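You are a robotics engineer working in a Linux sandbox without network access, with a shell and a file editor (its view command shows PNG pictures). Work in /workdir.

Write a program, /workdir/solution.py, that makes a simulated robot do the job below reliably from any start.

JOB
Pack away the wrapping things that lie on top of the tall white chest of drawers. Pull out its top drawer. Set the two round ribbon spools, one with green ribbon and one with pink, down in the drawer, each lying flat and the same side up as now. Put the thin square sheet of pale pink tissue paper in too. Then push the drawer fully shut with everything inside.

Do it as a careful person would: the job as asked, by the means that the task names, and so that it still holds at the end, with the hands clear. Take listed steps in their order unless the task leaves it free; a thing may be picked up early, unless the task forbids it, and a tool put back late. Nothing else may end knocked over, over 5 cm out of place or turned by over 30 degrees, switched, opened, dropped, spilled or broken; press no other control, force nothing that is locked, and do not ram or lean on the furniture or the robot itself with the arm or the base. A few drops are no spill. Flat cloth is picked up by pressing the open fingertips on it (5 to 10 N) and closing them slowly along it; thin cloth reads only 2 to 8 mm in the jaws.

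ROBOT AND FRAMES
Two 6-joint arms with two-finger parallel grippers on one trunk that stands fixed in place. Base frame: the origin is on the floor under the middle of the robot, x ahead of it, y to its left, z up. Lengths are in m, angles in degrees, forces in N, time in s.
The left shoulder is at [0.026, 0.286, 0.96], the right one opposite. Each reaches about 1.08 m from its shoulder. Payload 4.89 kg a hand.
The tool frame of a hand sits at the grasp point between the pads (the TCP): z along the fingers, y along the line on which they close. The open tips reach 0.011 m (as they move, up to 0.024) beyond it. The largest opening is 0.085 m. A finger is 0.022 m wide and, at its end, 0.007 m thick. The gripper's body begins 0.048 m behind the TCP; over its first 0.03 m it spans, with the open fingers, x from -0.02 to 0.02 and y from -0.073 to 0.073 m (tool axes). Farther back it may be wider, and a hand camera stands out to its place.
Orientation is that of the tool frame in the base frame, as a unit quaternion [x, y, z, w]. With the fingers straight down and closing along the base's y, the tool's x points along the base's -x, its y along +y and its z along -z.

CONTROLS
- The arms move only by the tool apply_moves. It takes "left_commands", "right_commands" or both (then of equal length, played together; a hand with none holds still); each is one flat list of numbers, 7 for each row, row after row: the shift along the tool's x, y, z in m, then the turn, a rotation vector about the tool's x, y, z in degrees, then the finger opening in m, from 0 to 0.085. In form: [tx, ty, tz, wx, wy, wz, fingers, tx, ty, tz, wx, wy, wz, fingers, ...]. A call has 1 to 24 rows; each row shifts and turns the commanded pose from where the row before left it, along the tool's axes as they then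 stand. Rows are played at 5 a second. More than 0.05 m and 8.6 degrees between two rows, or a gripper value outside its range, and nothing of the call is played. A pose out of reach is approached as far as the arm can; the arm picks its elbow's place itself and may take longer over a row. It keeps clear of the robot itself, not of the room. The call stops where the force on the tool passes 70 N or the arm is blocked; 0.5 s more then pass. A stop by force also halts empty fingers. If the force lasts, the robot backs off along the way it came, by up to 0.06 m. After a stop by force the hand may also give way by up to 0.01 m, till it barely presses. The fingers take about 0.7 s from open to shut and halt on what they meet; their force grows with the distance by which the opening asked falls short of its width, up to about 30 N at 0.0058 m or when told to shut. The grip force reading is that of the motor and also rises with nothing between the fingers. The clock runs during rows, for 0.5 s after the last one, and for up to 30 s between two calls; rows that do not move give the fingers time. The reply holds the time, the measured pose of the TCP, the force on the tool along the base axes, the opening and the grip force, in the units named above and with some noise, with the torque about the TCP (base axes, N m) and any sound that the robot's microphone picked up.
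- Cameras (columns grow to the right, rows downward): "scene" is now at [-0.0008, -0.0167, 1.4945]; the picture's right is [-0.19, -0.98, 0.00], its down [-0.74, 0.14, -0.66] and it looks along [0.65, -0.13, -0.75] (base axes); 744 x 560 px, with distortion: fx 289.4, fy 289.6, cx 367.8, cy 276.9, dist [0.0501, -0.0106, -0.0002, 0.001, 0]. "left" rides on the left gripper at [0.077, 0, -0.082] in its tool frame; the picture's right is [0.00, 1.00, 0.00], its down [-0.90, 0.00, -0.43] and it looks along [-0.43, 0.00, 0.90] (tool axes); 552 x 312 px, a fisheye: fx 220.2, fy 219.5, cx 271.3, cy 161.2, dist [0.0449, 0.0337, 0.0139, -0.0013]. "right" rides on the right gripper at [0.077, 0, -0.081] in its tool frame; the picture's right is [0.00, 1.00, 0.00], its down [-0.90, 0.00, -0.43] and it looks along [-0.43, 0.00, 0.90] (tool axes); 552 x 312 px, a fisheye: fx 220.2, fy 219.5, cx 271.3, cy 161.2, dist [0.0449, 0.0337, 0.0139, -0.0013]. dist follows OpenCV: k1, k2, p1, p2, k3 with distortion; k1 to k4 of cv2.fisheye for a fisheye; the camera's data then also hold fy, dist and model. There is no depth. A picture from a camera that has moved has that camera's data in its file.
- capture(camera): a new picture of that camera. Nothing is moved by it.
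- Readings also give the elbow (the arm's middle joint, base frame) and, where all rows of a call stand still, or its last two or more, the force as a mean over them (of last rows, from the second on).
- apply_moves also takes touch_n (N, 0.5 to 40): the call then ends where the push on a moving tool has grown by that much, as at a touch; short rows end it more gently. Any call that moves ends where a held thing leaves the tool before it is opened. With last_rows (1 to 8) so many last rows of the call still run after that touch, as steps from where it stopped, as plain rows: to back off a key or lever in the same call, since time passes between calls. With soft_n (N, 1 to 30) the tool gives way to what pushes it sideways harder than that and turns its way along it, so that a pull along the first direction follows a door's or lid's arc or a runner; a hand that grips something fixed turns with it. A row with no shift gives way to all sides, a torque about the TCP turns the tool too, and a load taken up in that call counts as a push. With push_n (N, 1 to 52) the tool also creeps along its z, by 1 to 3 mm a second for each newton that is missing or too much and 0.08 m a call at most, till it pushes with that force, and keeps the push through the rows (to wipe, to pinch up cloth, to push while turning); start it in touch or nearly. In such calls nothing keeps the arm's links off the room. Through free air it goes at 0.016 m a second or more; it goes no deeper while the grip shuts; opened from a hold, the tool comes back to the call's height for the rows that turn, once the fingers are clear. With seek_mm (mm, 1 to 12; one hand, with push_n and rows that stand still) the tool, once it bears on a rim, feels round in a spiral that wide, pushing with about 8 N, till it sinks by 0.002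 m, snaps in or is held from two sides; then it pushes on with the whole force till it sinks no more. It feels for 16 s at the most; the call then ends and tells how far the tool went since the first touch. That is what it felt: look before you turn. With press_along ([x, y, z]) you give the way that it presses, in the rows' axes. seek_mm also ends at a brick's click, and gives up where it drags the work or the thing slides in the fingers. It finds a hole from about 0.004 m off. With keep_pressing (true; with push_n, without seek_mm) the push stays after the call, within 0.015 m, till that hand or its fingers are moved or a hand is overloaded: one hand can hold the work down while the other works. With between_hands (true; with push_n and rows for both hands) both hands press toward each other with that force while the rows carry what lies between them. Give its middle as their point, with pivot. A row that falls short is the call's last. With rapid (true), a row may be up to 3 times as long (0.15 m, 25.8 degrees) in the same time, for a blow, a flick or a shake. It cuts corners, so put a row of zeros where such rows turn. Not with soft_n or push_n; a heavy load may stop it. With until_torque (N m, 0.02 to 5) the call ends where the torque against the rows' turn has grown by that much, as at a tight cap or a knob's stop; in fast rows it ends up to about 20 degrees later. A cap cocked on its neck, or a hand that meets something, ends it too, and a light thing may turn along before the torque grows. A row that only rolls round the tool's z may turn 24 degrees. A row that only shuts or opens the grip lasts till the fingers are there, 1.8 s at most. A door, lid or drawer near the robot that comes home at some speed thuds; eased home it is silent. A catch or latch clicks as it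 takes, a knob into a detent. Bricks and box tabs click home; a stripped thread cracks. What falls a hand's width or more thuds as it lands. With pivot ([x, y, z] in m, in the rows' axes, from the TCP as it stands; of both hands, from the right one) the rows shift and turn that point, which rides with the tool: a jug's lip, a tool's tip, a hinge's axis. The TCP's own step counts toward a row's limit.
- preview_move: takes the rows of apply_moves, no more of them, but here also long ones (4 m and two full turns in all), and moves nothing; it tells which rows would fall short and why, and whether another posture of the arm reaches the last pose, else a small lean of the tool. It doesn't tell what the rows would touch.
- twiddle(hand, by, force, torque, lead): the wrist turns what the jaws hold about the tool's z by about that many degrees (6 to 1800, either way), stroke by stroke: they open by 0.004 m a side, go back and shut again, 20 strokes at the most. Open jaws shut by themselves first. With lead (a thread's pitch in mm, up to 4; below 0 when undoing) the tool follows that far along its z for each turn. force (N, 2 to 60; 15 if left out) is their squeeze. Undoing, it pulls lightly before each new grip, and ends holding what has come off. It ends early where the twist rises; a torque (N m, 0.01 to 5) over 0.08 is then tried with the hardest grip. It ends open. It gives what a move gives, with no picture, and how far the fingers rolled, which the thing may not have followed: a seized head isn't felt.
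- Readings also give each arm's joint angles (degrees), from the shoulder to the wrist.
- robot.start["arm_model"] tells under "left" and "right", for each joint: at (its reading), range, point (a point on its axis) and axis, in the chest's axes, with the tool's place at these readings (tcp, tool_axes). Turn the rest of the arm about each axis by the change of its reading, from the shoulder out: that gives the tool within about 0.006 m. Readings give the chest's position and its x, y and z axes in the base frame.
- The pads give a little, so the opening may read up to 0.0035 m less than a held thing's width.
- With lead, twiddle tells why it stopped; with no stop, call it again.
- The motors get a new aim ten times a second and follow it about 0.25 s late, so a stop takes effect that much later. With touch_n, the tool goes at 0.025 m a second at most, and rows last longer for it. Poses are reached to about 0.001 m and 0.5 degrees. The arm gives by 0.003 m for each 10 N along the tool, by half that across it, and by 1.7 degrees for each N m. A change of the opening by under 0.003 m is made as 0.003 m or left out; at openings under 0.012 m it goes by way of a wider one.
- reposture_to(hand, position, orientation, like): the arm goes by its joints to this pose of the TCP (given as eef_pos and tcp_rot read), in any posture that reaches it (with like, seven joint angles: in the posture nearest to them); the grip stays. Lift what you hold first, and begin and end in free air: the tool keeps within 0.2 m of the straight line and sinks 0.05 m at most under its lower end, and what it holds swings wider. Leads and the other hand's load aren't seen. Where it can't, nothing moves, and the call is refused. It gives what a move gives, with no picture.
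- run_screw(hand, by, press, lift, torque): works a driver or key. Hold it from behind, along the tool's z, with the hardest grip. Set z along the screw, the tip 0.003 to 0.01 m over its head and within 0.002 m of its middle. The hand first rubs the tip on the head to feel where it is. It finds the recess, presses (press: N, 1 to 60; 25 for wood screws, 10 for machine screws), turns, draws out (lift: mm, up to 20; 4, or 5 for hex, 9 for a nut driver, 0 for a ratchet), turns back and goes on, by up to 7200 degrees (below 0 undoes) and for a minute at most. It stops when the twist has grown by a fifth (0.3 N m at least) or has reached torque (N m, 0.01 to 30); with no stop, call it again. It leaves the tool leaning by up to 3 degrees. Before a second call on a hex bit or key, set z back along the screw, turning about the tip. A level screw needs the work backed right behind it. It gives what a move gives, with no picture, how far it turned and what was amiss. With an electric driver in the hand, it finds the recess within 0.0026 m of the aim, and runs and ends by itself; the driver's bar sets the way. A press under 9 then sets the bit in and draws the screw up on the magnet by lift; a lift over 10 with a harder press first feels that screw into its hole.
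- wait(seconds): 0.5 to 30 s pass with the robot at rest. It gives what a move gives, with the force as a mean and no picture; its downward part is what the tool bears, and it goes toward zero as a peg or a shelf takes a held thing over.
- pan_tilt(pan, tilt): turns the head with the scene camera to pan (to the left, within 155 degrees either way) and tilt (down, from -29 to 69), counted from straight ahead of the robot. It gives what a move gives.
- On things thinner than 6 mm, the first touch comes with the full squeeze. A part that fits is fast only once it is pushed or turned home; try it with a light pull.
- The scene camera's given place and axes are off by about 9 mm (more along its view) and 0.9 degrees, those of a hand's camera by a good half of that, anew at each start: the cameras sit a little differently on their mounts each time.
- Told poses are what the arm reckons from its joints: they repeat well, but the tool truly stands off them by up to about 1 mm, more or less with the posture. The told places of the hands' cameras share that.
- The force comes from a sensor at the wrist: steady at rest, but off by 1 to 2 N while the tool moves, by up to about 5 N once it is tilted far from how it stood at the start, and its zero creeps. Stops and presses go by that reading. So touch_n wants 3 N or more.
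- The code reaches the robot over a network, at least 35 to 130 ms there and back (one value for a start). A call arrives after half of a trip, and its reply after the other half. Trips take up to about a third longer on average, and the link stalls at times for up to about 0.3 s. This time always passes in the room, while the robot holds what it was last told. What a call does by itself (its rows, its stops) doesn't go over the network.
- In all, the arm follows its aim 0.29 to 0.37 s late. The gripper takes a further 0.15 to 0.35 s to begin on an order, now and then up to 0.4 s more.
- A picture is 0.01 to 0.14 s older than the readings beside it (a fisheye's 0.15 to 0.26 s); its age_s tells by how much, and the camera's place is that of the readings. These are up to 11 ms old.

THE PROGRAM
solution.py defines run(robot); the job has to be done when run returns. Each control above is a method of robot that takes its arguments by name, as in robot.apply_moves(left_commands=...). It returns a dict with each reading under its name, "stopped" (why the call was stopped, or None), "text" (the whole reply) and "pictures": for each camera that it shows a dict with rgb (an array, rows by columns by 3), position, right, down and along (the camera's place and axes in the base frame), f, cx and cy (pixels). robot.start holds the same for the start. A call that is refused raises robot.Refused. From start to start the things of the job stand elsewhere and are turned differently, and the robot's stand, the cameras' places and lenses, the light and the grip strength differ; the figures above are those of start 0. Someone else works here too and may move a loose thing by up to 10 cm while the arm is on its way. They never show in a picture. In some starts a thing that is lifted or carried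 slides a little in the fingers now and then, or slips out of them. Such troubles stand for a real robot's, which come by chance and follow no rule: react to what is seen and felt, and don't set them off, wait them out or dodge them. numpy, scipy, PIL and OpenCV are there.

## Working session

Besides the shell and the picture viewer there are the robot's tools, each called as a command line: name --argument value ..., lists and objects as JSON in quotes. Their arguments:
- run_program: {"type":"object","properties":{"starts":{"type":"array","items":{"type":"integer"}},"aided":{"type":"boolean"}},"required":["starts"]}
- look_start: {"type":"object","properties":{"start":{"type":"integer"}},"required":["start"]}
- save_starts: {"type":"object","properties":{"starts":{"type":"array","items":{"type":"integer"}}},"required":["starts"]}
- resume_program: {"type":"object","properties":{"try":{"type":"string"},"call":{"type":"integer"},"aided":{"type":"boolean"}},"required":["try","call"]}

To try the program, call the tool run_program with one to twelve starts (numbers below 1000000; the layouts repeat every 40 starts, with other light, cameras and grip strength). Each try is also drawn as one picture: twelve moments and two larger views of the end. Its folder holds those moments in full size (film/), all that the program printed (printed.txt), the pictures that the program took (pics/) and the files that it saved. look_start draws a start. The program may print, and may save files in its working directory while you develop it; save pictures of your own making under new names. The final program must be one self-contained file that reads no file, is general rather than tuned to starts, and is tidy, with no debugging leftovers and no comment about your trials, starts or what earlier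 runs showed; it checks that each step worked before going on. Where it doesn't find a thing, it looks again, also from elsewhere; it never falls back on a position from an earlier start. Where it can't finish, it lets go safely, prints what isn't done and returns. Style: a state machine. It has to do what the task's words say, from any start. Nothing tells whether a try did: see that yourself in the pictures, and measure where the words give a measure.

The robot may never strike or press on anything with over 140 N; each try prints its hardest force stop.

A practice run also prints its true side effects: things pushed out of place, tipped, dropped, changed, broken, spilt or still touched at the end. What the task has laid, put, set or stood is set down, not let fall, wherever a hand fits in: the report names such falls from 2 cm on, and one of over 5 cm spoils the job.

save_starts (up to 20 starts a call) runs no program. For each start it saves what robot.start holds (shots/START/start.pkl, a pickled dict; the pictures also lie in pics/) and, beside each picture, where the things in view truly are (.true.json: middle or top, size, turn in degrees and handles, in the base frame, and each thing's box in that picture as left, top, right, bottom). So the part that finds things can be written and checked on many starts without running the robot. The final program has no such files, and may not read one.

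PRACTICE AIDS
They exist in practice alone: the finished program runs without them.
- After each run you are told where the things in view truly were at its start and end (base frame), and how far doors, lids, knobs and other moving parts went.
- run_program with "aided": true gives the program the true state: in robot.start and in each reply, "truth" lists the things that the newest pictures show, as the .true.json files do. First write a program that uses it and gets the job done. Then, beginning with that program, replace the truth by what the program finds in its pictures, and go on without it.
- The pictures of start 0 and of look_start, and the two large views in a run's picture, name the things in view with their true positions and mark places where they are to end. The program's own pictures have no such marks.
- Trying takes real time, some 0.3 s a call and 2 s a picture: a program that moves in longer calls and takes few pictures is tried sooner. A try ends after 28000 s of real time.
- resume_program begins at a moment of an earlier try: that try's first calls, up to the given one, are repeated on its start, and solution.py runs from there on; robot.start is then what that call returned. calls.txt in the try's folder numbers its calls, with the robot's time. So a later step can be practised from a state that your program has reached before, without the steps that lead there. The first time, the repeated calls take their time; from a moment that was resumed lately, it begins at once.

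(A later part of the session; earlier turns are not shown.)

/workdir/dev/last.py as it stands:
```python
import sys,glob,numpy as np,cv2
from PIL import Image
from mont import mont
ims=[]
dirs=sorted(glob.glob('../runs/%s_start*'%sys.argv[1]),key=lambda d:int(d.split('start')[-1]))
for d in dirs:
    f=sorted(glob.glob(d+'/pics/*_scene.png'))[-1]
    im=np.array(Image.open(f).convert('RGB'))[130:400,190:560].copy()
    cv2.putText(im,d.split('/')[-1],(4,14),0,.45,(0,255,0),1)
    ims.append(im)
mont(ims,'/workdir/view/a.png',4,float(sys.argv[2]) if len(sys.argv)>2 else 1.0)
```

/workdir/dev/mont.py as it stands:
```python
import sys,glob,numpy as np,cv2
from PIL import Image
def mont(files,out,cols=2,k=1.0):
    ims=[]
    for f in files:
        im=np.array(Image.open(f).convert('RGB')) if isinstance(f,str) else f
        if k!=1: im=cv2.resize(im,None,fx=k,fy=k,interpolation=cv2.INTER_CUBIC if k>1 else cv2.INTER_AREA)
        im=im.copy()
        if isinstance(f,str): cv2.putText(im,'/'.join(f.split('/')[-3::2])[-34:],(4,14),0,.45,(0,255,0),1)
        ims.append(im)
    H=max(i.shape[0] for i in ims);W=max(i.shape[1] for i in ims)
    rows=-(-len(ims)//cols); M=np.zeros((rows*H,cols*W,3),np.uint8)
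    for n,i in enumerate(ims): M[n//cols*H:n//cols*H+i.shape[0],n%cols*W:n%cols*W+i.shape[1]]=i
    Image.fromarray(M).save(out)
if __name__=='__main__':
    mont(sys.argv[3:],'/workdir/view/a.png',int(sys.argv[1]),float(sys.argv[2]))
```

run_program --starts '[20,21,22,23,24,25,26,27,28,29]'

```text
start 20: the program ran to its end; ended at 138 s after 72 calls; force stops 0; side effects: none; picture: runs/016_start20/film.png
truly, at the start (base frame, m): top craft chest drawer middle [0.853, 0.08, 0.81], slid to 0.0 (shut 0.0, open 0.343); spool of green ribbon middle [0.888, -0.01, 0.96], turned -112.0 degrees; spool of pink ribbon middle [0.887, -0.135, 0.96], turned -84.0 degrees; pink tissue paper middle [0.85, 0.22, 0.95], its own corners [[0.715, 0.334, 0.95], [0.736, 0.085, 0.95], [0.985, 0.106, 0.95], [0.964, 0.355, 0.95]], 100% lying open
truly, at the end (base frame, m): top craft chest drawer middle [0.853, 0.08, 0.81], slid to 0.0 (shut 0.0, open 0.343); pink tissue paper middle [0.92, 0.214, 0.783], its own corners [[0.914, 0.133, 0.774], [0.955, 0.179, 0.77], [0.94, 0.281, 0.774], [0.869, 0.288, 0.779]], 35% lying open
truly, parts that move: top craft chest drawer slides from 0 (shut) to 343 (open) mm: 0 at the start, 0 to 317.8 on the way, 0 at the end; second craft chest drawer slides from 0 (shut) to 343 (open) mm: 0 at the start, 0 to 0 on the way, 0 at the end
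Done.

start 21: the program ran to its end; ended at 140 s after 72 calls; force stops 0; side effects: none; picture: runs/016_start21/film.png
truly, at the start (base frame, m): top craft chest drawer middle [0.803, 0.03, 0.81], slid to 0.0 (shut 0.0, open 0.343); spool of green ribbon middle [0.71, -0.06, 0.96], turned 18.0 degrees; spool of pink ribbon middle [0.733, -0.21, 0.96], turned -60.0 degrees; pink tissue paper middle [0.8, 0.17, 0.95], its own corners [[0.665, 0.283, 0.95], [0.686, 0.034, 0.95], [0.935, 0.056, 0.95], [0.914, 0.305, 0.95]], 100% lying open
truly, at the end (base frame, m): top craft chest drawer middle [0.803, 0.03, 0.81], slid to 0.0 (shut 0.0, open 0.343); spool of green ribbon middle [0.865, -0.149, 0.779], turned -91.0 degrees; spool of pink ribbon middle [0.864, -0.242, 0.779], turned -157.0 degrees; pink tissue paper middle [0.874, 0.169, 0.782], its own corners [[0.854, 0.05, 0.778], [0.925, 0.132, 0.77], [0.934, 0.248, 0.771], [0.815, 0.226, 0.77]], 31% lying open
truly, parts that move: top craft chest drawer slides from 0 (shut) to 343 (open) mm: 0 at the start, 0 to 317.2 on the way, 0 at the end; second craft chest drawer slides from 0 (shut) to 343 (open) mm: 0 at the start, 0 to 0 on the way, 0 at the end
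Done.

start 22: the program ran to its end; ended at 147 s after 82 calls; force stops 0; side effects: none; picture: runs/016_start22/film.png
truly, at the start (base frame, m): top craft chest drawer middle [0.903, 0.03, 0.81], slid to 0.0 (shut 0.0, open 0.343); spool of green ribbon middle [1.02, -0.053, 0.96], turned -172.0 degrees; spool of pink ribbon middle [0.789, -0.237, 0.96], turned 62.0 degrees; pink tissue paper middle [0.9, 0.17, 0.95], its own corners [[0.765, 0.284, 0.95], [0.786, 0.035, 0.95], [1.035, 0.056, 0.95], [1.014, 0.305, 0.95]], 100% lying open
truly, at the end (base frame, m): top craft chest drawer middle [0.903, 0.03, 0.81], slid to 0.0 (shut 0.0, open 0.343); spool of pink ribbon middle [0.964, -0.239, 0.779], turned -36.0 degrees; pink tissue paper middle [0.947, 0.155, 0.78], its own corners [[0.883, 0.037, 0.77], [0.976, 0.069, 0.771], [1.021, 0.193, 0.771], [0.906, 0.231, 0.774]], 42% lying open
truly, parts that move: top craft chest drawer slides from 0 (shut) to 343 (open) mm: 0 at the start, 0 to 316.1 on the way, 0 at the end; second craft chest drawer slides from 0 (shut) to 343 (open) mm: 0 at the start, 0 to 0 on the way, 0 at the end
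Done.

start 23: the program ran to its end; ended at 146 s after 72 calls; force stops 0; side effects: none; picture: runs/016_start23/film.png
truly, at the start (base frame, m): top craft chest drawer middle [0.853, 0.03, 0.81], slid to 0.0 (shut 0.0, open 0.343); spool of green ribbon middle [0.94, -0.104, 0.96], turned -17.0 degrees; spool of pink ribbon middle [0.851, -0.272, 0.96], turned -111.0 degrees; pink tissue paper middle [0.85, 0.17, 0.95], its own corners [[0.715, 0.283, 0.95], [0.736, 0.034, 0.95], [0.985, 0.056, 0.95], [0.964, 0.305, 0.95]], 100% lying open
truly, at the end (base frame, m): top craft chest drawer middle [0.853, 0.03, 0.81], slid to 0.0 (shut 0.0, open 0.343); spool of green ribbon middle [0.914, -0.147, 0.779], turned -116.0 degrees; spool of pink ribbon middle [0.914, -0.24, 0.779], turned 158.0 degrees; pink tissue paper middle [0.863, 0.163, 0.779], its own corners [[0.869, 0.056, 0.78], [0.811, 0.125, 0.773], [0.945, 0.191, 0.779], [0.825, 0.232, 0.775]], 34% lying open
truly, parts that move: top craft chest drawer slides from 0 (shut) to 343 (open) mm: 0 at the start, 0 to 316.4 on the way, 0 at the end; second craft chest drawer slides from 0 (shut) to 343 (open) mm: 0 at the start, 0 to 0 on the way, 0 at the end
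Done.

start 24: the program ran to its end; ended at 146 s after 72 calls; force stops 0; side effects: none; picture: runs/016_start24/film.png
truly, at the start (base frame, m): top craft chest drawer middle [0.853, 0.08, 0.81], slid to 0.0 (shut 0.0, open 0.343); spool of green ribbon middle [0.784, -0.258, 0.96], turned -165.0 degrees; spool of pink ribbon middle [0.912, -0.253, 0.96], turned -44.0 degrees; pink tissue paper middle [0.85, 0.22, 0.95], its own corners [[0.715, 0.333, 0.95], [0.736, 0.084, 0.95], [0.985, 0.106, 0.95], [0.964, 0.355, 0.95]], 100% lying open
truly, at the end (base frame, m): top craft chest drawer middle [0.853, 0.08, 0.81], slid to 0.0 (shut 0.0, open 0.343); spool of green ribbon middle [0.912, -0.189, 0.779], turned 101.0 degrees; spool of pink ribbon middle [0.911, -0.093, 0.779], turned -135.0 degrees; pink tissue paper middle [0.934, 0.213, 0.781], its own corners [[0.9, 0.129, 0.796], [0.961, 0.153, 0.77], [0.996, 0.267, 0.772], [0.9, 0.305, 0.77]], 32% lying open
truly, parts that move: top craft chest drawer slides from 0 (shut) to 343 (open) mm: 0 at the start, 0 to 316.8 on the way, 0 at the end; second craft chest drawer slides from 0 (shut) to 343 (open) mm: 0 at the start, 0 to 0 on the way, 0 at the end
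Done.

start 25: the program ran to its end; ended at 141 s after 79 calls; force stops 0; side effects: none; picture: runs/016_start25/film.png
truly, at the start (base frame, m): top craft chest drawer middle [0.803, 0.03, 0.81], slid to 0.0 (shut 0.0, open 0.343); spool of green ribbon middle [0.885, -0.092, 0.96], turned -29.0 degrees; spool of pink ribbon middle [0.754, -0.259, 0.96], turned 103.0 degrees; pink tissue paper middle [0.8, 0.17, 0.95], its own corners [[0.665, 0.283, 0.95], [0.686, 0.034, 0.95], [0.935, 0.056, 0.95], [0.914, 0.305, 0.95]], 100% lying open
truly, at the end (base frame, m): top craft chest drawer middle [0.803, 0.03, 0.81], slid to 0.0 (shut 0.0, open 0.343); spool of green ribbon middle [0.864, -0.143, 0.779], turned -131.0 degrees; spool of pink ribbon middle [0.863, -0.238, 0.779], turned 5.0 degrees; pink tissue paper middle [0.848, 0.169, 0.78], its own corners [[0.841, 0.092, 0.797], [0.862, 0.153, 0.772], [0.921, 0.184, 0.776], [0.796, 0.22, 0.771]], 34% lying open
truly, parts that move: top craft chest drawer slides from 0 (shut) to 343 (open) mm: 0 at the start, 0 to 317.7 on the way, 0 at the end; second craft chest drawer slides from 0 (shut) to 343 (open) mm: 0 at the start, 0 to 0 on the way, 0 at the end
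Done.

start 26: the program ran to its end; ended at 138 s after 72 calls; force stops 0; side effects: none; picture: runs/016_start26/film.png
truly, at the start (base frame, m): top craft chest drawer middle [0.853, 0.08, 0.81], slid to 0.0 (shut 0.0, open 0.343); spool of green ribbon middle [0.748, 0.023, 0.96], turned -91.0 degrees; spool of pink ribbon middle [0.773, -0.246, 0.96], turned 165.0 degrees; pink tissue paper middle [0.85, 0.22, 0.95], its own corners [[0.715, 0.333, 0.95], [0.736, 0.084, 0.95], [0.985, 0.106, 0.95], [0.964, 0.355, 0.95]], 100% lying open
truly, at the end (base frame, m): top craft chest drawer middle [0.853, 0.08, 0.81], slid to 0.0 (shut 0.0, open 0.343); spool of green ribbon middle [0.914, -0.095, 0.779], turned 157.0 degrees; spool of pink ribbon middle [0.915, -0.19, 0.779], turned 70.0 degrees; pink tissue paper middle [0.891, 0.213, 0.78], its own corners [[0.89, 0.13, 0.77], [0.929, 0.153, 0.77], [0.94, 0.259, 0.776], [0.804, 0.287, 0.776]], 48% lying open
truly, parts that move: top craft chest drawer slides from 0 (shut) to 343 (open) mm: 0 at the start, 0 to 317.8 on the way, 0 at the end; second craft chest drawer slides from 0 (shut) to 343 (open) mm: 0 at the start, 0 to 0 on the way, 0 at the end
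Done.

start 27: the program ran to its end; ended at 138 s after 73 calls; force stops 0; side effects: none; picture: runs/016_start27/film.png
truly, at the start (base frame, m): top craft chest drawer middle [0.903, 0.03, 0.81], slid to 0.0 (shut 0.0, open 0.343); spool of green ribbon middle [0.805, -0.071, 0.96], turned -180.0 degrees; spool of pink ribbon middle [0.883, -0.27, 0.96], turned -101.0 degrees; pink tissue paper middle [0.9, 0.17, 0.95], its own corners [[0.765, 0.284, 0.95], [0.786, 0.035, 0.95], [1.035, 0.056, 0.95], [1.014, 0.305, 0.95]], 100% lying open
truly, at the end (base frame, m): top craft chest drawer middle [0.903, 0.03, 0.81], slid to 0.0 (shut 0.0, open 0.343); spool of green ribbon middle [0.963, -0.239, 0.779], turned 69.0 degrees; spool of pink ribbon middle [0.965, -0.144, 0.779], turned 168.0 degrees; pink tissue paper middle [0.961, 0.173, 0.784], its own corners [[1.005, 0.09, 0.772], [1.031, 0.164, 0.77], [1.018, 0.267, 0.772], [0.891, 0.196, 0.772]], 36% lying open
truly, parts that move: top craft chest drawer slides from 0 (shut) to 343 (open) mm: 0 at the start, 0 to 316.4 on the way, 0 at the end; second craft chest drawer slides from 0 (shut) to 343 (open) mm: 0 at the start, 0 to 0 on the way, 0 at the end
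Done.

start 28: the program ran to its end; ended at 146 s after 72 calls; force stops 0; side effects: none; picture: runs/016_start28/film.png
truly, at the start (base frame, m): top craft chest drawer middle [0.853, 0.03, 0.81], slid to 0.0 (shut 0.0, open 0.343); spool of green ribbon middle [0.917, -0.068, 0.96], turned 74.0 degrees; spool of pink ribbon middle [0.774, -0.062, 0.96], turned 160.0 degrees; pink tissue paper middle [0.85, 0.17, 0.95], its own corners [[0.715, 0.284, 0.95], [0.736, 0.035, 0.95], [0.985, 0.056, 0.95], [0.964, 0.305, 0.95]], 100% lying open
truly, at the end (base frame, m): top craft chest drawer middle [0.853, 0.03, 0.81], slid to 0.0 (shut 0.0, open 0.343); spool of pink ribbon middle [0.915, -0.239, 0.779], turned 53.0 degrees; pink tissue paper middle [0.91, 0.169, 0.782], its own corners [[0.928, 0.092, 0.787], [0.922, 0.144, 0.773], [0.937, 0.18, 0.777], [0.862, 0.242, 0.774]], 25% lying open
truly, parts that move: top craft chest drawer slides from 0 (shut) to 343 (open) mm: 0 at the start, 0 to 317.1 on the way, 0 at the end; second craft chest drawer slides from 0 (shut) to 343 (open) mm: 0 at the start, 0 to 0 on the way, 0 at the end
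Done.

start 29: the program ran to its end; ended at 137 s after 73 calls; force stops 0; side effects: none; picture: runs/016_start29/film.png
truly, at the start (base frame, m): top craft chest drawer middle [0.903, 0.03, 0.81], slid to 0.0 (shut 0.0, open 0.343); spool of green ribbon middle [0.811, -0.262, 0.96], turned 32.0 degrees; spool of pink ribbon middle [1.002, -0.193, 0.96], turned -6.0 degrees; pink tissue paper middle [0.9, 0.17, 0.95], its own corners [[0.765, 0.284, 0.95], [0.786, 0.035, 0.95], [1.035, 0.056, 0.95], [1.014, 0.305, 0.95]], 100% lying open
truly, at the end (base frame, m): top craft chest drawer middle [0.903, 0.03, 0.81], slid to 0.0 (shut 0.0, open 0.343); spool of green ribbon middle [0.964, -0.243, 0.779], turned -59.0 degrees; pink tissue paper middle [0.913, 0.162, 0.783], its own corners [[0.956, 0.034, 0.772], [0.912, 0.124, 0.771], [0.962, 0.208, 0.786], [0.85, 0.21, 0.773]], 33% lying open
truly, parts that move: top craft chest drawer slides from 0 (shut) to 343 (open) mm: 0 at the start, 0 to 317 on the way, 0 at the end; second craft chest drawer slides from 0 (shut) to 343 (open) mm: 0 at the start, 0 to 0 on the way, 0 at the end
Done.
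```

```bash
cd /workdir/dev; python3 last.py 016 1.1; cat ../runs/016_start22/calls.txt | cut -c1-150 | sed -n 18,62p
```

```text
18 28.5 s preview_move
19 31.1 s apply_moves
20 31.2 s capture
21 32.4 s apply_moves
22 32.5 s capture
23 35.2 s apply_moves
24 35.3 s capture
25 37.2 s apply_moves
26 41.0 s apply_moves
27 43.5 s apply_moves
28 46.3 s apply_moves
29 48.2 s apply_moves
30 50.5 s apply_moves
31 53.7 s apply_moves
32 53.8 s capture
33 54.0 s preview_move
34 54.0 s preview_move
35 54.1 s preview_move
36 58.9 s apply_moves
37 58.9 s capture
38 60.4 s apply_moves
39 60.4 s capture
40 62.5 s apply_moves
41 62.6 s capture
42 62.8 s preview_move
43 64.1 s apply_moves
44 64.1 s capture
45 65.3 s apply_moves
46 65.4 s capture
47 68.2 s apply_moves
48 68.3 s capture
49 70.8 s apply_moves
50 74.7 s apply_moves
51 77.2 s apply_moves
52 79.7 s apply_moves
53 81.4 s apply_moves
54 83.7 s apply_moves
55 87.0 s apply_moves
56 87.0 s capture
57 87.2 s capture
58 87.3 s preview_move
59 87.3 s preview_move
60 87.4 s capture
61 91.5 s apply_moves
62 94.2 s apply_moves
```

View /workdir/view/a.png

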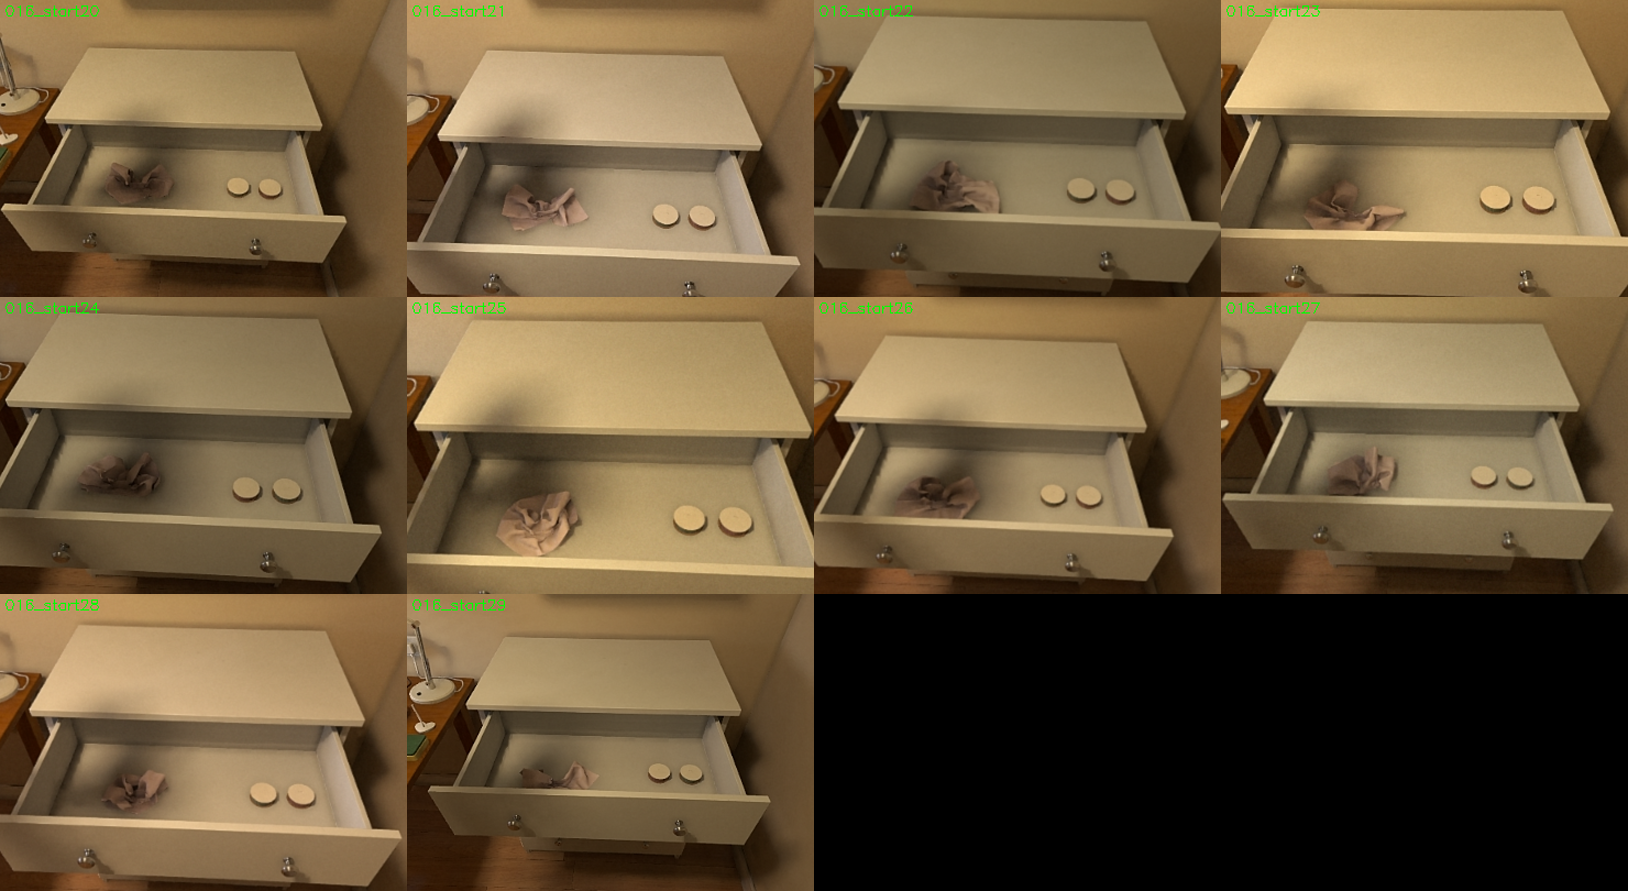

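View /workdir/runs/016_start22/film.png

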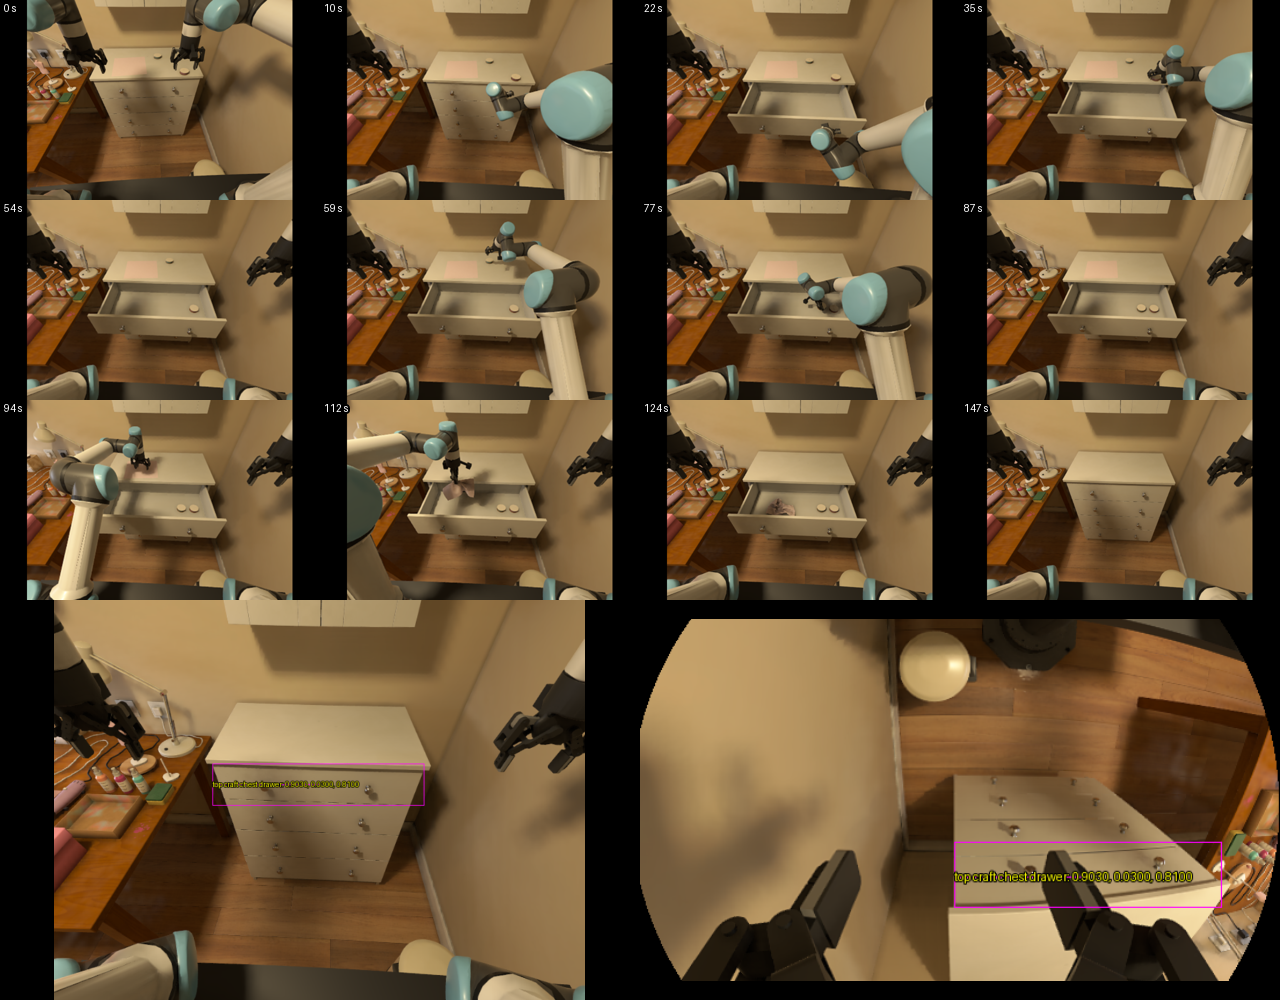

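run_program --starts '[30,31,32,33,34,35,36,37,38,39]'

```text
start 30: the program ran to its end; ended at 147 s after 81 calls; force stops 0; side effects: none; picture: runs/017_start30/film.png
truly, at the start (base frame, m): top craft chest drawer middle [0.803, 0.03, 0.81], slid to 0.0 (shut 0.0, open 0.343); spool of green ribbon middle [0.785, -0.068, 0.96], turned -29.0 degrees; spool of pink ribbon middle [0.867, -0.188, 0.96], turned 97.0 degrees; pink tissue paper middle [0.8, 0.17, 0.95], its own corners [[0.665, 0.284, 0.95], [0.686, 0.035, 0.95], [0.935, 0.056, 0.95], [0.914, 0.305, 0.95]], 100% lying open
truly, at the end (base frame, m): top craft chest drawer middle [0.803, 0.03, 0.81], slid to -0.0 (shut 0.0, open 0.343); spool of green ribbon middle [0.863, -0.146, 0.779], turned -136.0 degrees; spool of pink ribbon middle [0.865, -0.24, 0.779], turned 1.0 degrees; pink tissue paper middle [0.846, 0.166, 0.779], its own corners [[0.833, 0.061, 0.771], [0.907, 0.122, 0.77], [0.927, 0.264, 0.77], [0.799, 0.215, 0.77]], 58% lying open
truly, parts that move: top craft chest drawer slides from 0 (shut) to 343 (open) mm: 0 at the start, 0 to 317.6 on the way, -0 at the end; second craft chest drawer slides from 0 (shut) to 343 (open) mm: 0 at the start, 0 to 0 on the way, 0 at the end
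Done.

start 31: the program ran to its end; ended at 149 s after 72 calls; force stops 0; side effects: none; picture: runs/017_start31/film.png
truly, at the start (base frame, m): top craft chest drawer middle [0.853, 0.08, 0.81], slid to 0.0 (shut 0.0, open 0.343); spool of green ribbon middle [0.809, 0.04, 0.96], turned 81.0 degrees; spool of pink ribbon middle [0.989, -0.144, 0.96], turned -48.0 degrees; pink tissue paper middle [0.85, 0.22, 0.95], its own corners [[0.715, 0.334, 0.95], [0.736, 0.085, 0.95], [0.985, 0.106, 0.95], [0.964, 0.355, 0.95]], 100% lying open
truly, at the end (base frame, m): top craft chest drawer middle [0.853, 0.08, 0.81], slid to 0.0 (shut 0.0, open 0.343); spool of green ribbon middle [0.915, -0.189, 0.779], turned -30.0 degrees; spool of pink ribbon middle [0.916, -0.095, 0.779], turned -145.0 degrees; pink tissue paper middle [0.91, 0.215, 0.784], its own corners [[0.843, 0.138, 0.77], [0.918, 0.142, 0.773], [0.921, 0.282, 0.78], [0.869, 0.262, 0.781]], 27% lying open
truly, parts that move: top craft chest drawer slides from 0 (shut) to 343 (open) mm: 0 at the start, 0 to 317.7 on the way, 0 at the end; second craft chest drawer slides from 0 (shut) to 343 (open) mm: 0 at the start, 0 to 0 on the way, 0 at the end
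Done.

start 32: the program ran to its end; ended at 138 s after 72 calls; force stops 0; side effects: none; picture: runs/017_start32/film.png
truly, at the start (base frame, m): top craft chest drawer middle [0.803, 0.03, 0.81], slid to 0.0 (shut 0.0, open 0.343); spool of green ribbon middle [0.919, -0.134, 0.96], turned 71.0 degrees; spool of pink ribbon middle [0.818, -0.29, 0.96], turned 87.0 degrees; pink tissue paper middle [0.8, 0.17, 0.95], its own corners [[0.665, 0.284, 0.95], [0.686, 0.035, 0.95], [0.935, 0.056, 0.95], [0.914, 0.305, 0.95]], 100% lying open
truly, at the end (base frame, m): top craft chest drawer middle [0.803, 0.03, 0.81], slid to 0.0 (shut 0.0, open 0.343); spool of pink ribbon middle [0.864, -0.243, 0.779], turned -3.0 degrees; pink tissue paper middle [0.855, 0.165, 0.781], its own corners [[0.841, 0.105, 0.772], [0.879, 0.138, 0.77], [0.926, 0.211, 0.773], [0.785, 0.225, 0.776]], 33% lying open
truly, parts that move: top craft chest drawer slides from 0 (shut) to 343 (open) mm: 0 at the start, 0 to 316.5 on the way, 0 at the end; second craft chest drawer slides from 0 (shut) to 343 (open) mm: 0 at the start, 0 to 0 on the way, 0 at the end
Done.

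start 33: the program ran to its end; ended at 146 s after 79 calls; force stops 0; side effects: none; picture: runs/017_start33/film.png
truly, at the start (base frame, m): top craft chest drawer middle [0.853, 0.03, 0.81], slid to 0.0 (shut 0.0, open 0.343); spool of green ribbon middle [0.963, -0.192, 0.96], turned 27.0 degrees; spool of pink ribbon middle [0.845, -0.261, 0.96], turned 143.0 degrees; pink tissue paper middle [0.85, 0.17, 0.95], its own corners [[0.715, 0.283, 0.95], [0.736, 0.034, 0.95], [0.985, 0.056, 0.95], [0.964, 0.305, 0.95]], 100% lying open
truly, at the end (base frame, m): top craft chest drawer middle [0.853, 0.03, 0.81], slid to 0.0 (shut 0.0, open 0.343); spool of pink ribbon middle [0.913, -0.239, 0.779], turned 55.0 degrees; pink tissue paper middle [0.926, 0.167, 0.785], its own corners [[0.931, 0.086, 0.784], [0.969, 0.152, 0.77], [0.958, 0.195, 0.774], [0.884, 0.229, 0.778]], 26% lying open
truly, parts that move: top craft chest drawer slides from 0 (shut) to 343 (open) mm: 0 at the start, 0 to 316.5 on the way, 0 at the end; second craft chest drawer slides from 0 (shut) to 343 (open) mm: 0 at the start, 0 to 0 on the way, 0 at the end
Done.

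start 34: the program ran to its end; ended at 148 s after 79 calls; force stops 0; side effects: none; picture: runs/017_start34/film.png
truly, at the start (base frame, m): top craft chest drawer middle [0.853, 0.08, 0.81], slid to 0.0 (shut 0.0, open 0.343); spool of green ribbon middle [0.796, -0.019, 0.96], turned 150.0 degrees; spool of pink ribbon middle [0.895, -0.111, 0.96], turned 101.0 degrees; pink tissue paper middle [0.85, 0.22, 0.95], its own corners [[0.715, 0.333, 0.95], [0.736, 0.084, 0.95], [0.985, 0.106, 0.95], [0.964, 0.355, 0.95]], 100% lying open
truly, at the end (base frame, m): top craft chest drawer middle [0.853, 0.08, 0.81], slid to 0.0 (shut 0.0, open 0.343); spool of green ribbon middle [0.915, -0.19, 0.779], turned 42.0 degrees; spool of pink ribbon middle [0.915, -0.097, 0.779], turned -3.0 degrees; pink tissue paper middle [0.92, 0.214, 0.781], its own corners [[0.94, 0.136, 0.77], [0.931, 0.188, 0.771], [0.964, 0.25, 0.778], [0.886, 0.286, 0.77]], 30% lying open
truly, parts that move: top craft chest drawer slides from 0 (shut) to 343 (open) mm: 0 at the start, 0 to 318.2 on the way, 0 at the end; second craft chest drawer slides from 0 (shut) to 343 (open) mm: 0 at the start, 0 to 0 on the way, 0 at the end
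Done.

start 35: the program ran to its end; ended at 141 s after 72 calls; force stops 0; side effects: none; picture: runs/017_start35/film.png
truly, at the start (base frame, m): top craft chest drawer middle [0.853, 0.03, 0.81], slid to 0.0 (shut 0.0, open 0.343); spool of green ribbon middle [0.893, -0.232, 0.96], turned -62.0 degrees; spool of pink ribbon middle [0.742, -0.082, 0.96], turned -14.0 degrees; pink tissue paper middle [0.85, 0.17, 0.95], its own corners [[0.715, 0.283, 0.95], [0.736, 0.034, 0.95], [0.985, 0.056, 0.95], [0.964, 0.305, 0.95]], 100% lying open
truly, at the end (base frame, m): top craft chest drawer middle [0.853, 0.03, 0.81], slid to 0.0 (shut 0.0, open 0.343); spool of green ribbon middle [0.915, -0.149, 0.779], turned -155.0 degrees; spool of pink ribbon middle [0.916, -0.243, 0.779], turned -120.0 degrees; pink tissue paper middle [0.923, 0.165, 0.781], its own corners [[0.92, 0.067, 0.804], [0.958, 0.114, 0.77], [0.959, 0.24, 0.776], [0.861, 0.224, 0.77]], 30% lying open
truly, parts that move: top craft chest drawer slides from 0 (shut) to 343 (open) mm: 0 at the start, 0 to 317.8 on the way, 0 at the end; second craft chest drawer slides from 0 (shut) to 343 (open) mm: 0 at the start, 0 to 0 on the way, 0 at the end
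Done.

start 36: the program ran to its end; ended at 145 s after 73 calls; force stops 0; side effects: none; picture: runs/017_start36/film.png
truly, at the start (base frame, m): top craft chest drawer middle [0.903, -0.02, 0.81], slid to 0.0 (shut 0.0, open 0.343); spool of green ribbon middle [1.015, -0.174, 0.96], turned 41.0 degrees; spool of pink ribbon middle [0.853, -0.368, 0.96], turned 95.0 degrees; pink tissue paper middle [0.9, 0.12, 0.95], its own corners [[0.765, 0.233, 0.95], [0.786, -0.016, 0.95], [1.035, 0.006, 0.95], [1.014, 0.255, 0.95]], 100% lying open
truly, at the end (base frame, m): top craft chest drawer middle [0.903, -0.02, 0.81], slid to 0.0 (shut 0.0, open 0.343); spool of pink ribbon middle [0.965, -0.295, 0.779], turned 12.0 degrees; pink tissue paper middle [0.942, 0.105, 0.779], its own corners [[0.944, 0.02, 0.775], [0.937, 0.071, 0.772], [1.013, 0.141, 0.781], [0.871, 0.16, 0.772]], 42% lying open
truly, parts that move: top craft chest drawer slides from 0 (shut) to 343 (open) mm: 0 at the start, 0 to 317 on the way, 0 at the end; second craft chest drawer slides from 0 (shut) to 343 (open) mm: 0 at the start, 0 to 0 on the way, 0 at the end
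Done.

start 37: the program ran to its end; ended at 142 s after 72 calls; force stops 0; side effects: none; picture: runs/017_start37/film.png
truly, at the start (base frame, m): top craft chest drawer middle [0.853, 0.03, 0.81], slid to 0.0 (shut 0.0, open 0.343); spool of green ribbon middle [0.838, -0.123, 0.96], turned -129.0 degrees; spool of pink ribbon middle [0.936, -0.138, 0.96], turned 164.0 degrees; pink tissue paper middle [0.85, 0.17, 0.95], its own corners [[0.715, 0.283, 0.95], [0.736, 0.034, 0.95], [0.985, 0.056, 0.95], [0.964, 0.305, 0.95]], 100% lying open
truly, at the end (base frame, m): top craft chest drawer middle [0.853, 0.03, 0.81], slid to 0.0 (shut 0.0, open 0.343); spool of green ribbon middle [0.914, -0.239, 0.779], turned 130.0 degrees; spool of pink ribbon middle [0.915, -0.144, 0.779], turned 66.0 degrees; pink tissue paper middle [0.912, 0.17, 0.784], its own corners [[0.909, 0.081, 0.801], [0.964, 0.137, 0.77], [0.93, 0.236, 0.776], [0.841, 0.228, 0.77]], 35% lying open
truly, parts that move: top craft chest drawer slides from 0 (shut) to 343 (open) mm: 0 at the start, 0 to 317.1 on the way, 0 at the end; second craft chest drawer slides from 0 (shut) to 343 (open) mm: 0 at the start, 0 to 0 on the way, 0 at the end
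Done.

start 38: the program ran to its end; ended at 146 s after 79 calls; force stops 0; side effects: none; picture: runs/017_start38/film.png
truly, at the start (base frame, m): top craft chest drawer middle [0.853, 0.03, 0.81], slid to 0.0 (shut 0.0, open 0.343); spool of green ribbon middle [0.807, -0.112, 0.96], turned 118.0 degrees; spool of pink ribbon middle [0.761, -0.285, 0.96], turned -79.0 degrees; pink tissue paper middle [0.85, 0.17, 0.95], its own corners [[0.715, 0.283, 0.95], [0.736, 0.034, 0.95], [0.985, 0.056, 0.95], [0.964, 0.305, 0.95]], 100% lying open
truly, at the end (base frame, m): top craft chest drawer middle [0.853, 0.03, 0.81], slid to 0.0 (shut 0.0, open 0.343); spool of green ribbon middle [0.913, -0.143, 0.779], turned 14.0 degrees; spool of pink ribbon middle [0.911, -0.236, 0.779], turned -171.0 degrees; pink tissue paper middle [0.882, 0.168, 0.784], its own corners [[0.845, 0.102, 0.771], [0.926, 0.094, 0.771], [0.917, 0.277, 0.774], [0.834, 0.24, 0.77]], 40% lying open
truly, parts that move: top craft chest drawer slides from 0 (shut) to 343 (open) mm: 0 at the start, 0 to 316.3 on the way, 0 at the end; second craft chest drawer slides from 0 (shut) to 343 (open) mm: 0 at the start, 0 to 0 on the way, 0 at the end
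Done.

start 39: the program ran to its end; ended at 151 s after 73 calls; force stops 0; side effects: none; picture: runs/017_start39/film.png
truly, at the start (base frame, m): top craft chest drawer middle [0.853, 0.08, 0.81], slid to 0.0 (shut 0.0, open 0.343); spool of green ribbon middle [0.974, 0.012, 0.96], turned 56.0 degrees; spool of pink ribbon middle [0.861, -0.148, 0.96], turned 25.0 degrees; pink tissue paper middle [0.85, 0.22, 0.95], its own corners [[0.715, 0.333, 0.95], [0.736, 0.084, 0.95], [0.985, 0.106, 0.95], [0.964, 0.355, 0.95]], 100% lying open
truly, at the end (base frame, m): top craft chest drawer middle [0.853, 0.08, 0.81], slid to 0.0 (shut 0.0, open 0.343); pink tissue paper middle [0.887, 0.21, 0.781], its own corners [[0.844, 0.087, 0.773], [0.926, 0.167, 0.77], [0.959, 0.31, 0.771], [0.818, 0.27, 0.775]], 46% lying open
truly, parts that move: top craft chest drawer slides from 0 (shut) to 343 (open) mm: 0 at the start, 0 to 316.6 on the way, 0 at the end; second craft chest drawer slides from 0 (shut) to 343 (open) mm: 0 at the start, 0 to 0 on the way, 0 at the end
Done.
```

```bash
cd /workdir/dev; python3 last.py 017 1.1; md5sum main.py ../solution.py; for d in ../runs/01[67]_start*; do echo "$(basename $d): $(cat $d/printed.txt | tr '\n' '|')"; done; for r in 012 013 014; do grep -l "held thing left" ../runs/${r}_start*/printed.txt; done
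```

```text
77f3b176a7ec829c994ee9052309f9a4  main.py
77f3b176a7ec829c994ee9052309f9a4  ../solution.py
016_start20: Done.|
016_start21: Done.|
016_start22: Done.|
016_start23: Done.|
016_start24: Done.|
016_start25: Done.|
016_start26: Done.|
016_start27: Done.|
016_start28: Done.|
016_start29: Done.|
017_start30: Done.|
017_start31: Done.|
017_start32: Done.|
017_start33: Done.|
017_start34: Done.|
017_start35: Done.|
017_start36: Done.|
017_start37: Done.|
017_start38: Done.|
017_start39: Done.|
../runs/012_start81/printed.txt
../runs/012_start83/printed.txt
../runs/012_start89/printed.txt
../runs/013_start122/printed.txt
../runs/013_start98/printed.txt
../runs/014_start129/printed.txt
```

View /workdir/view/a.png

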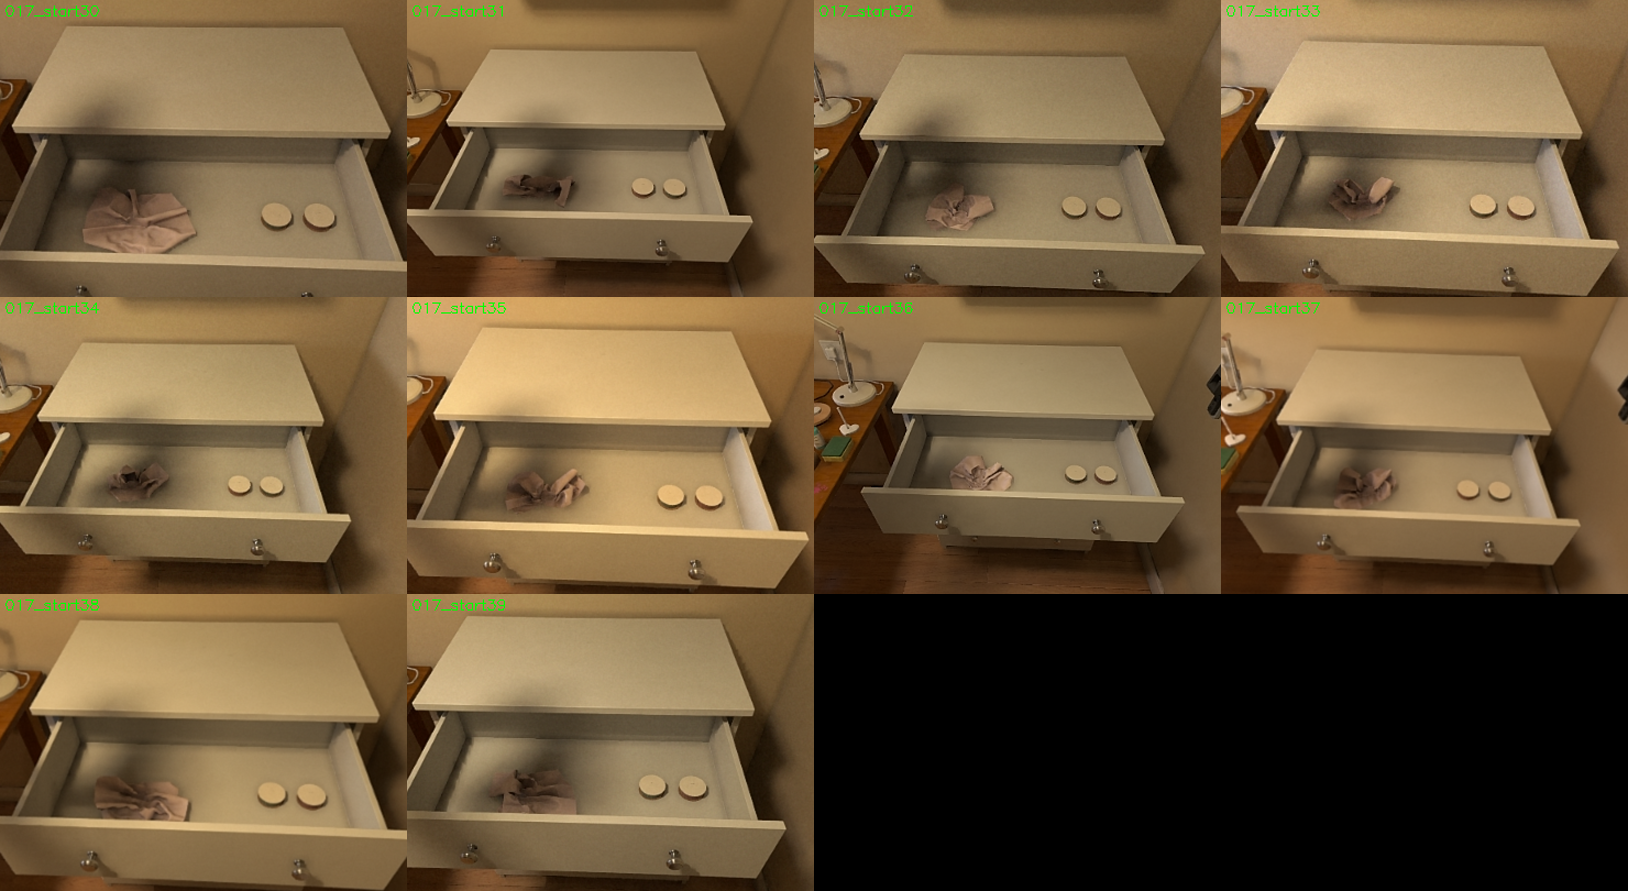

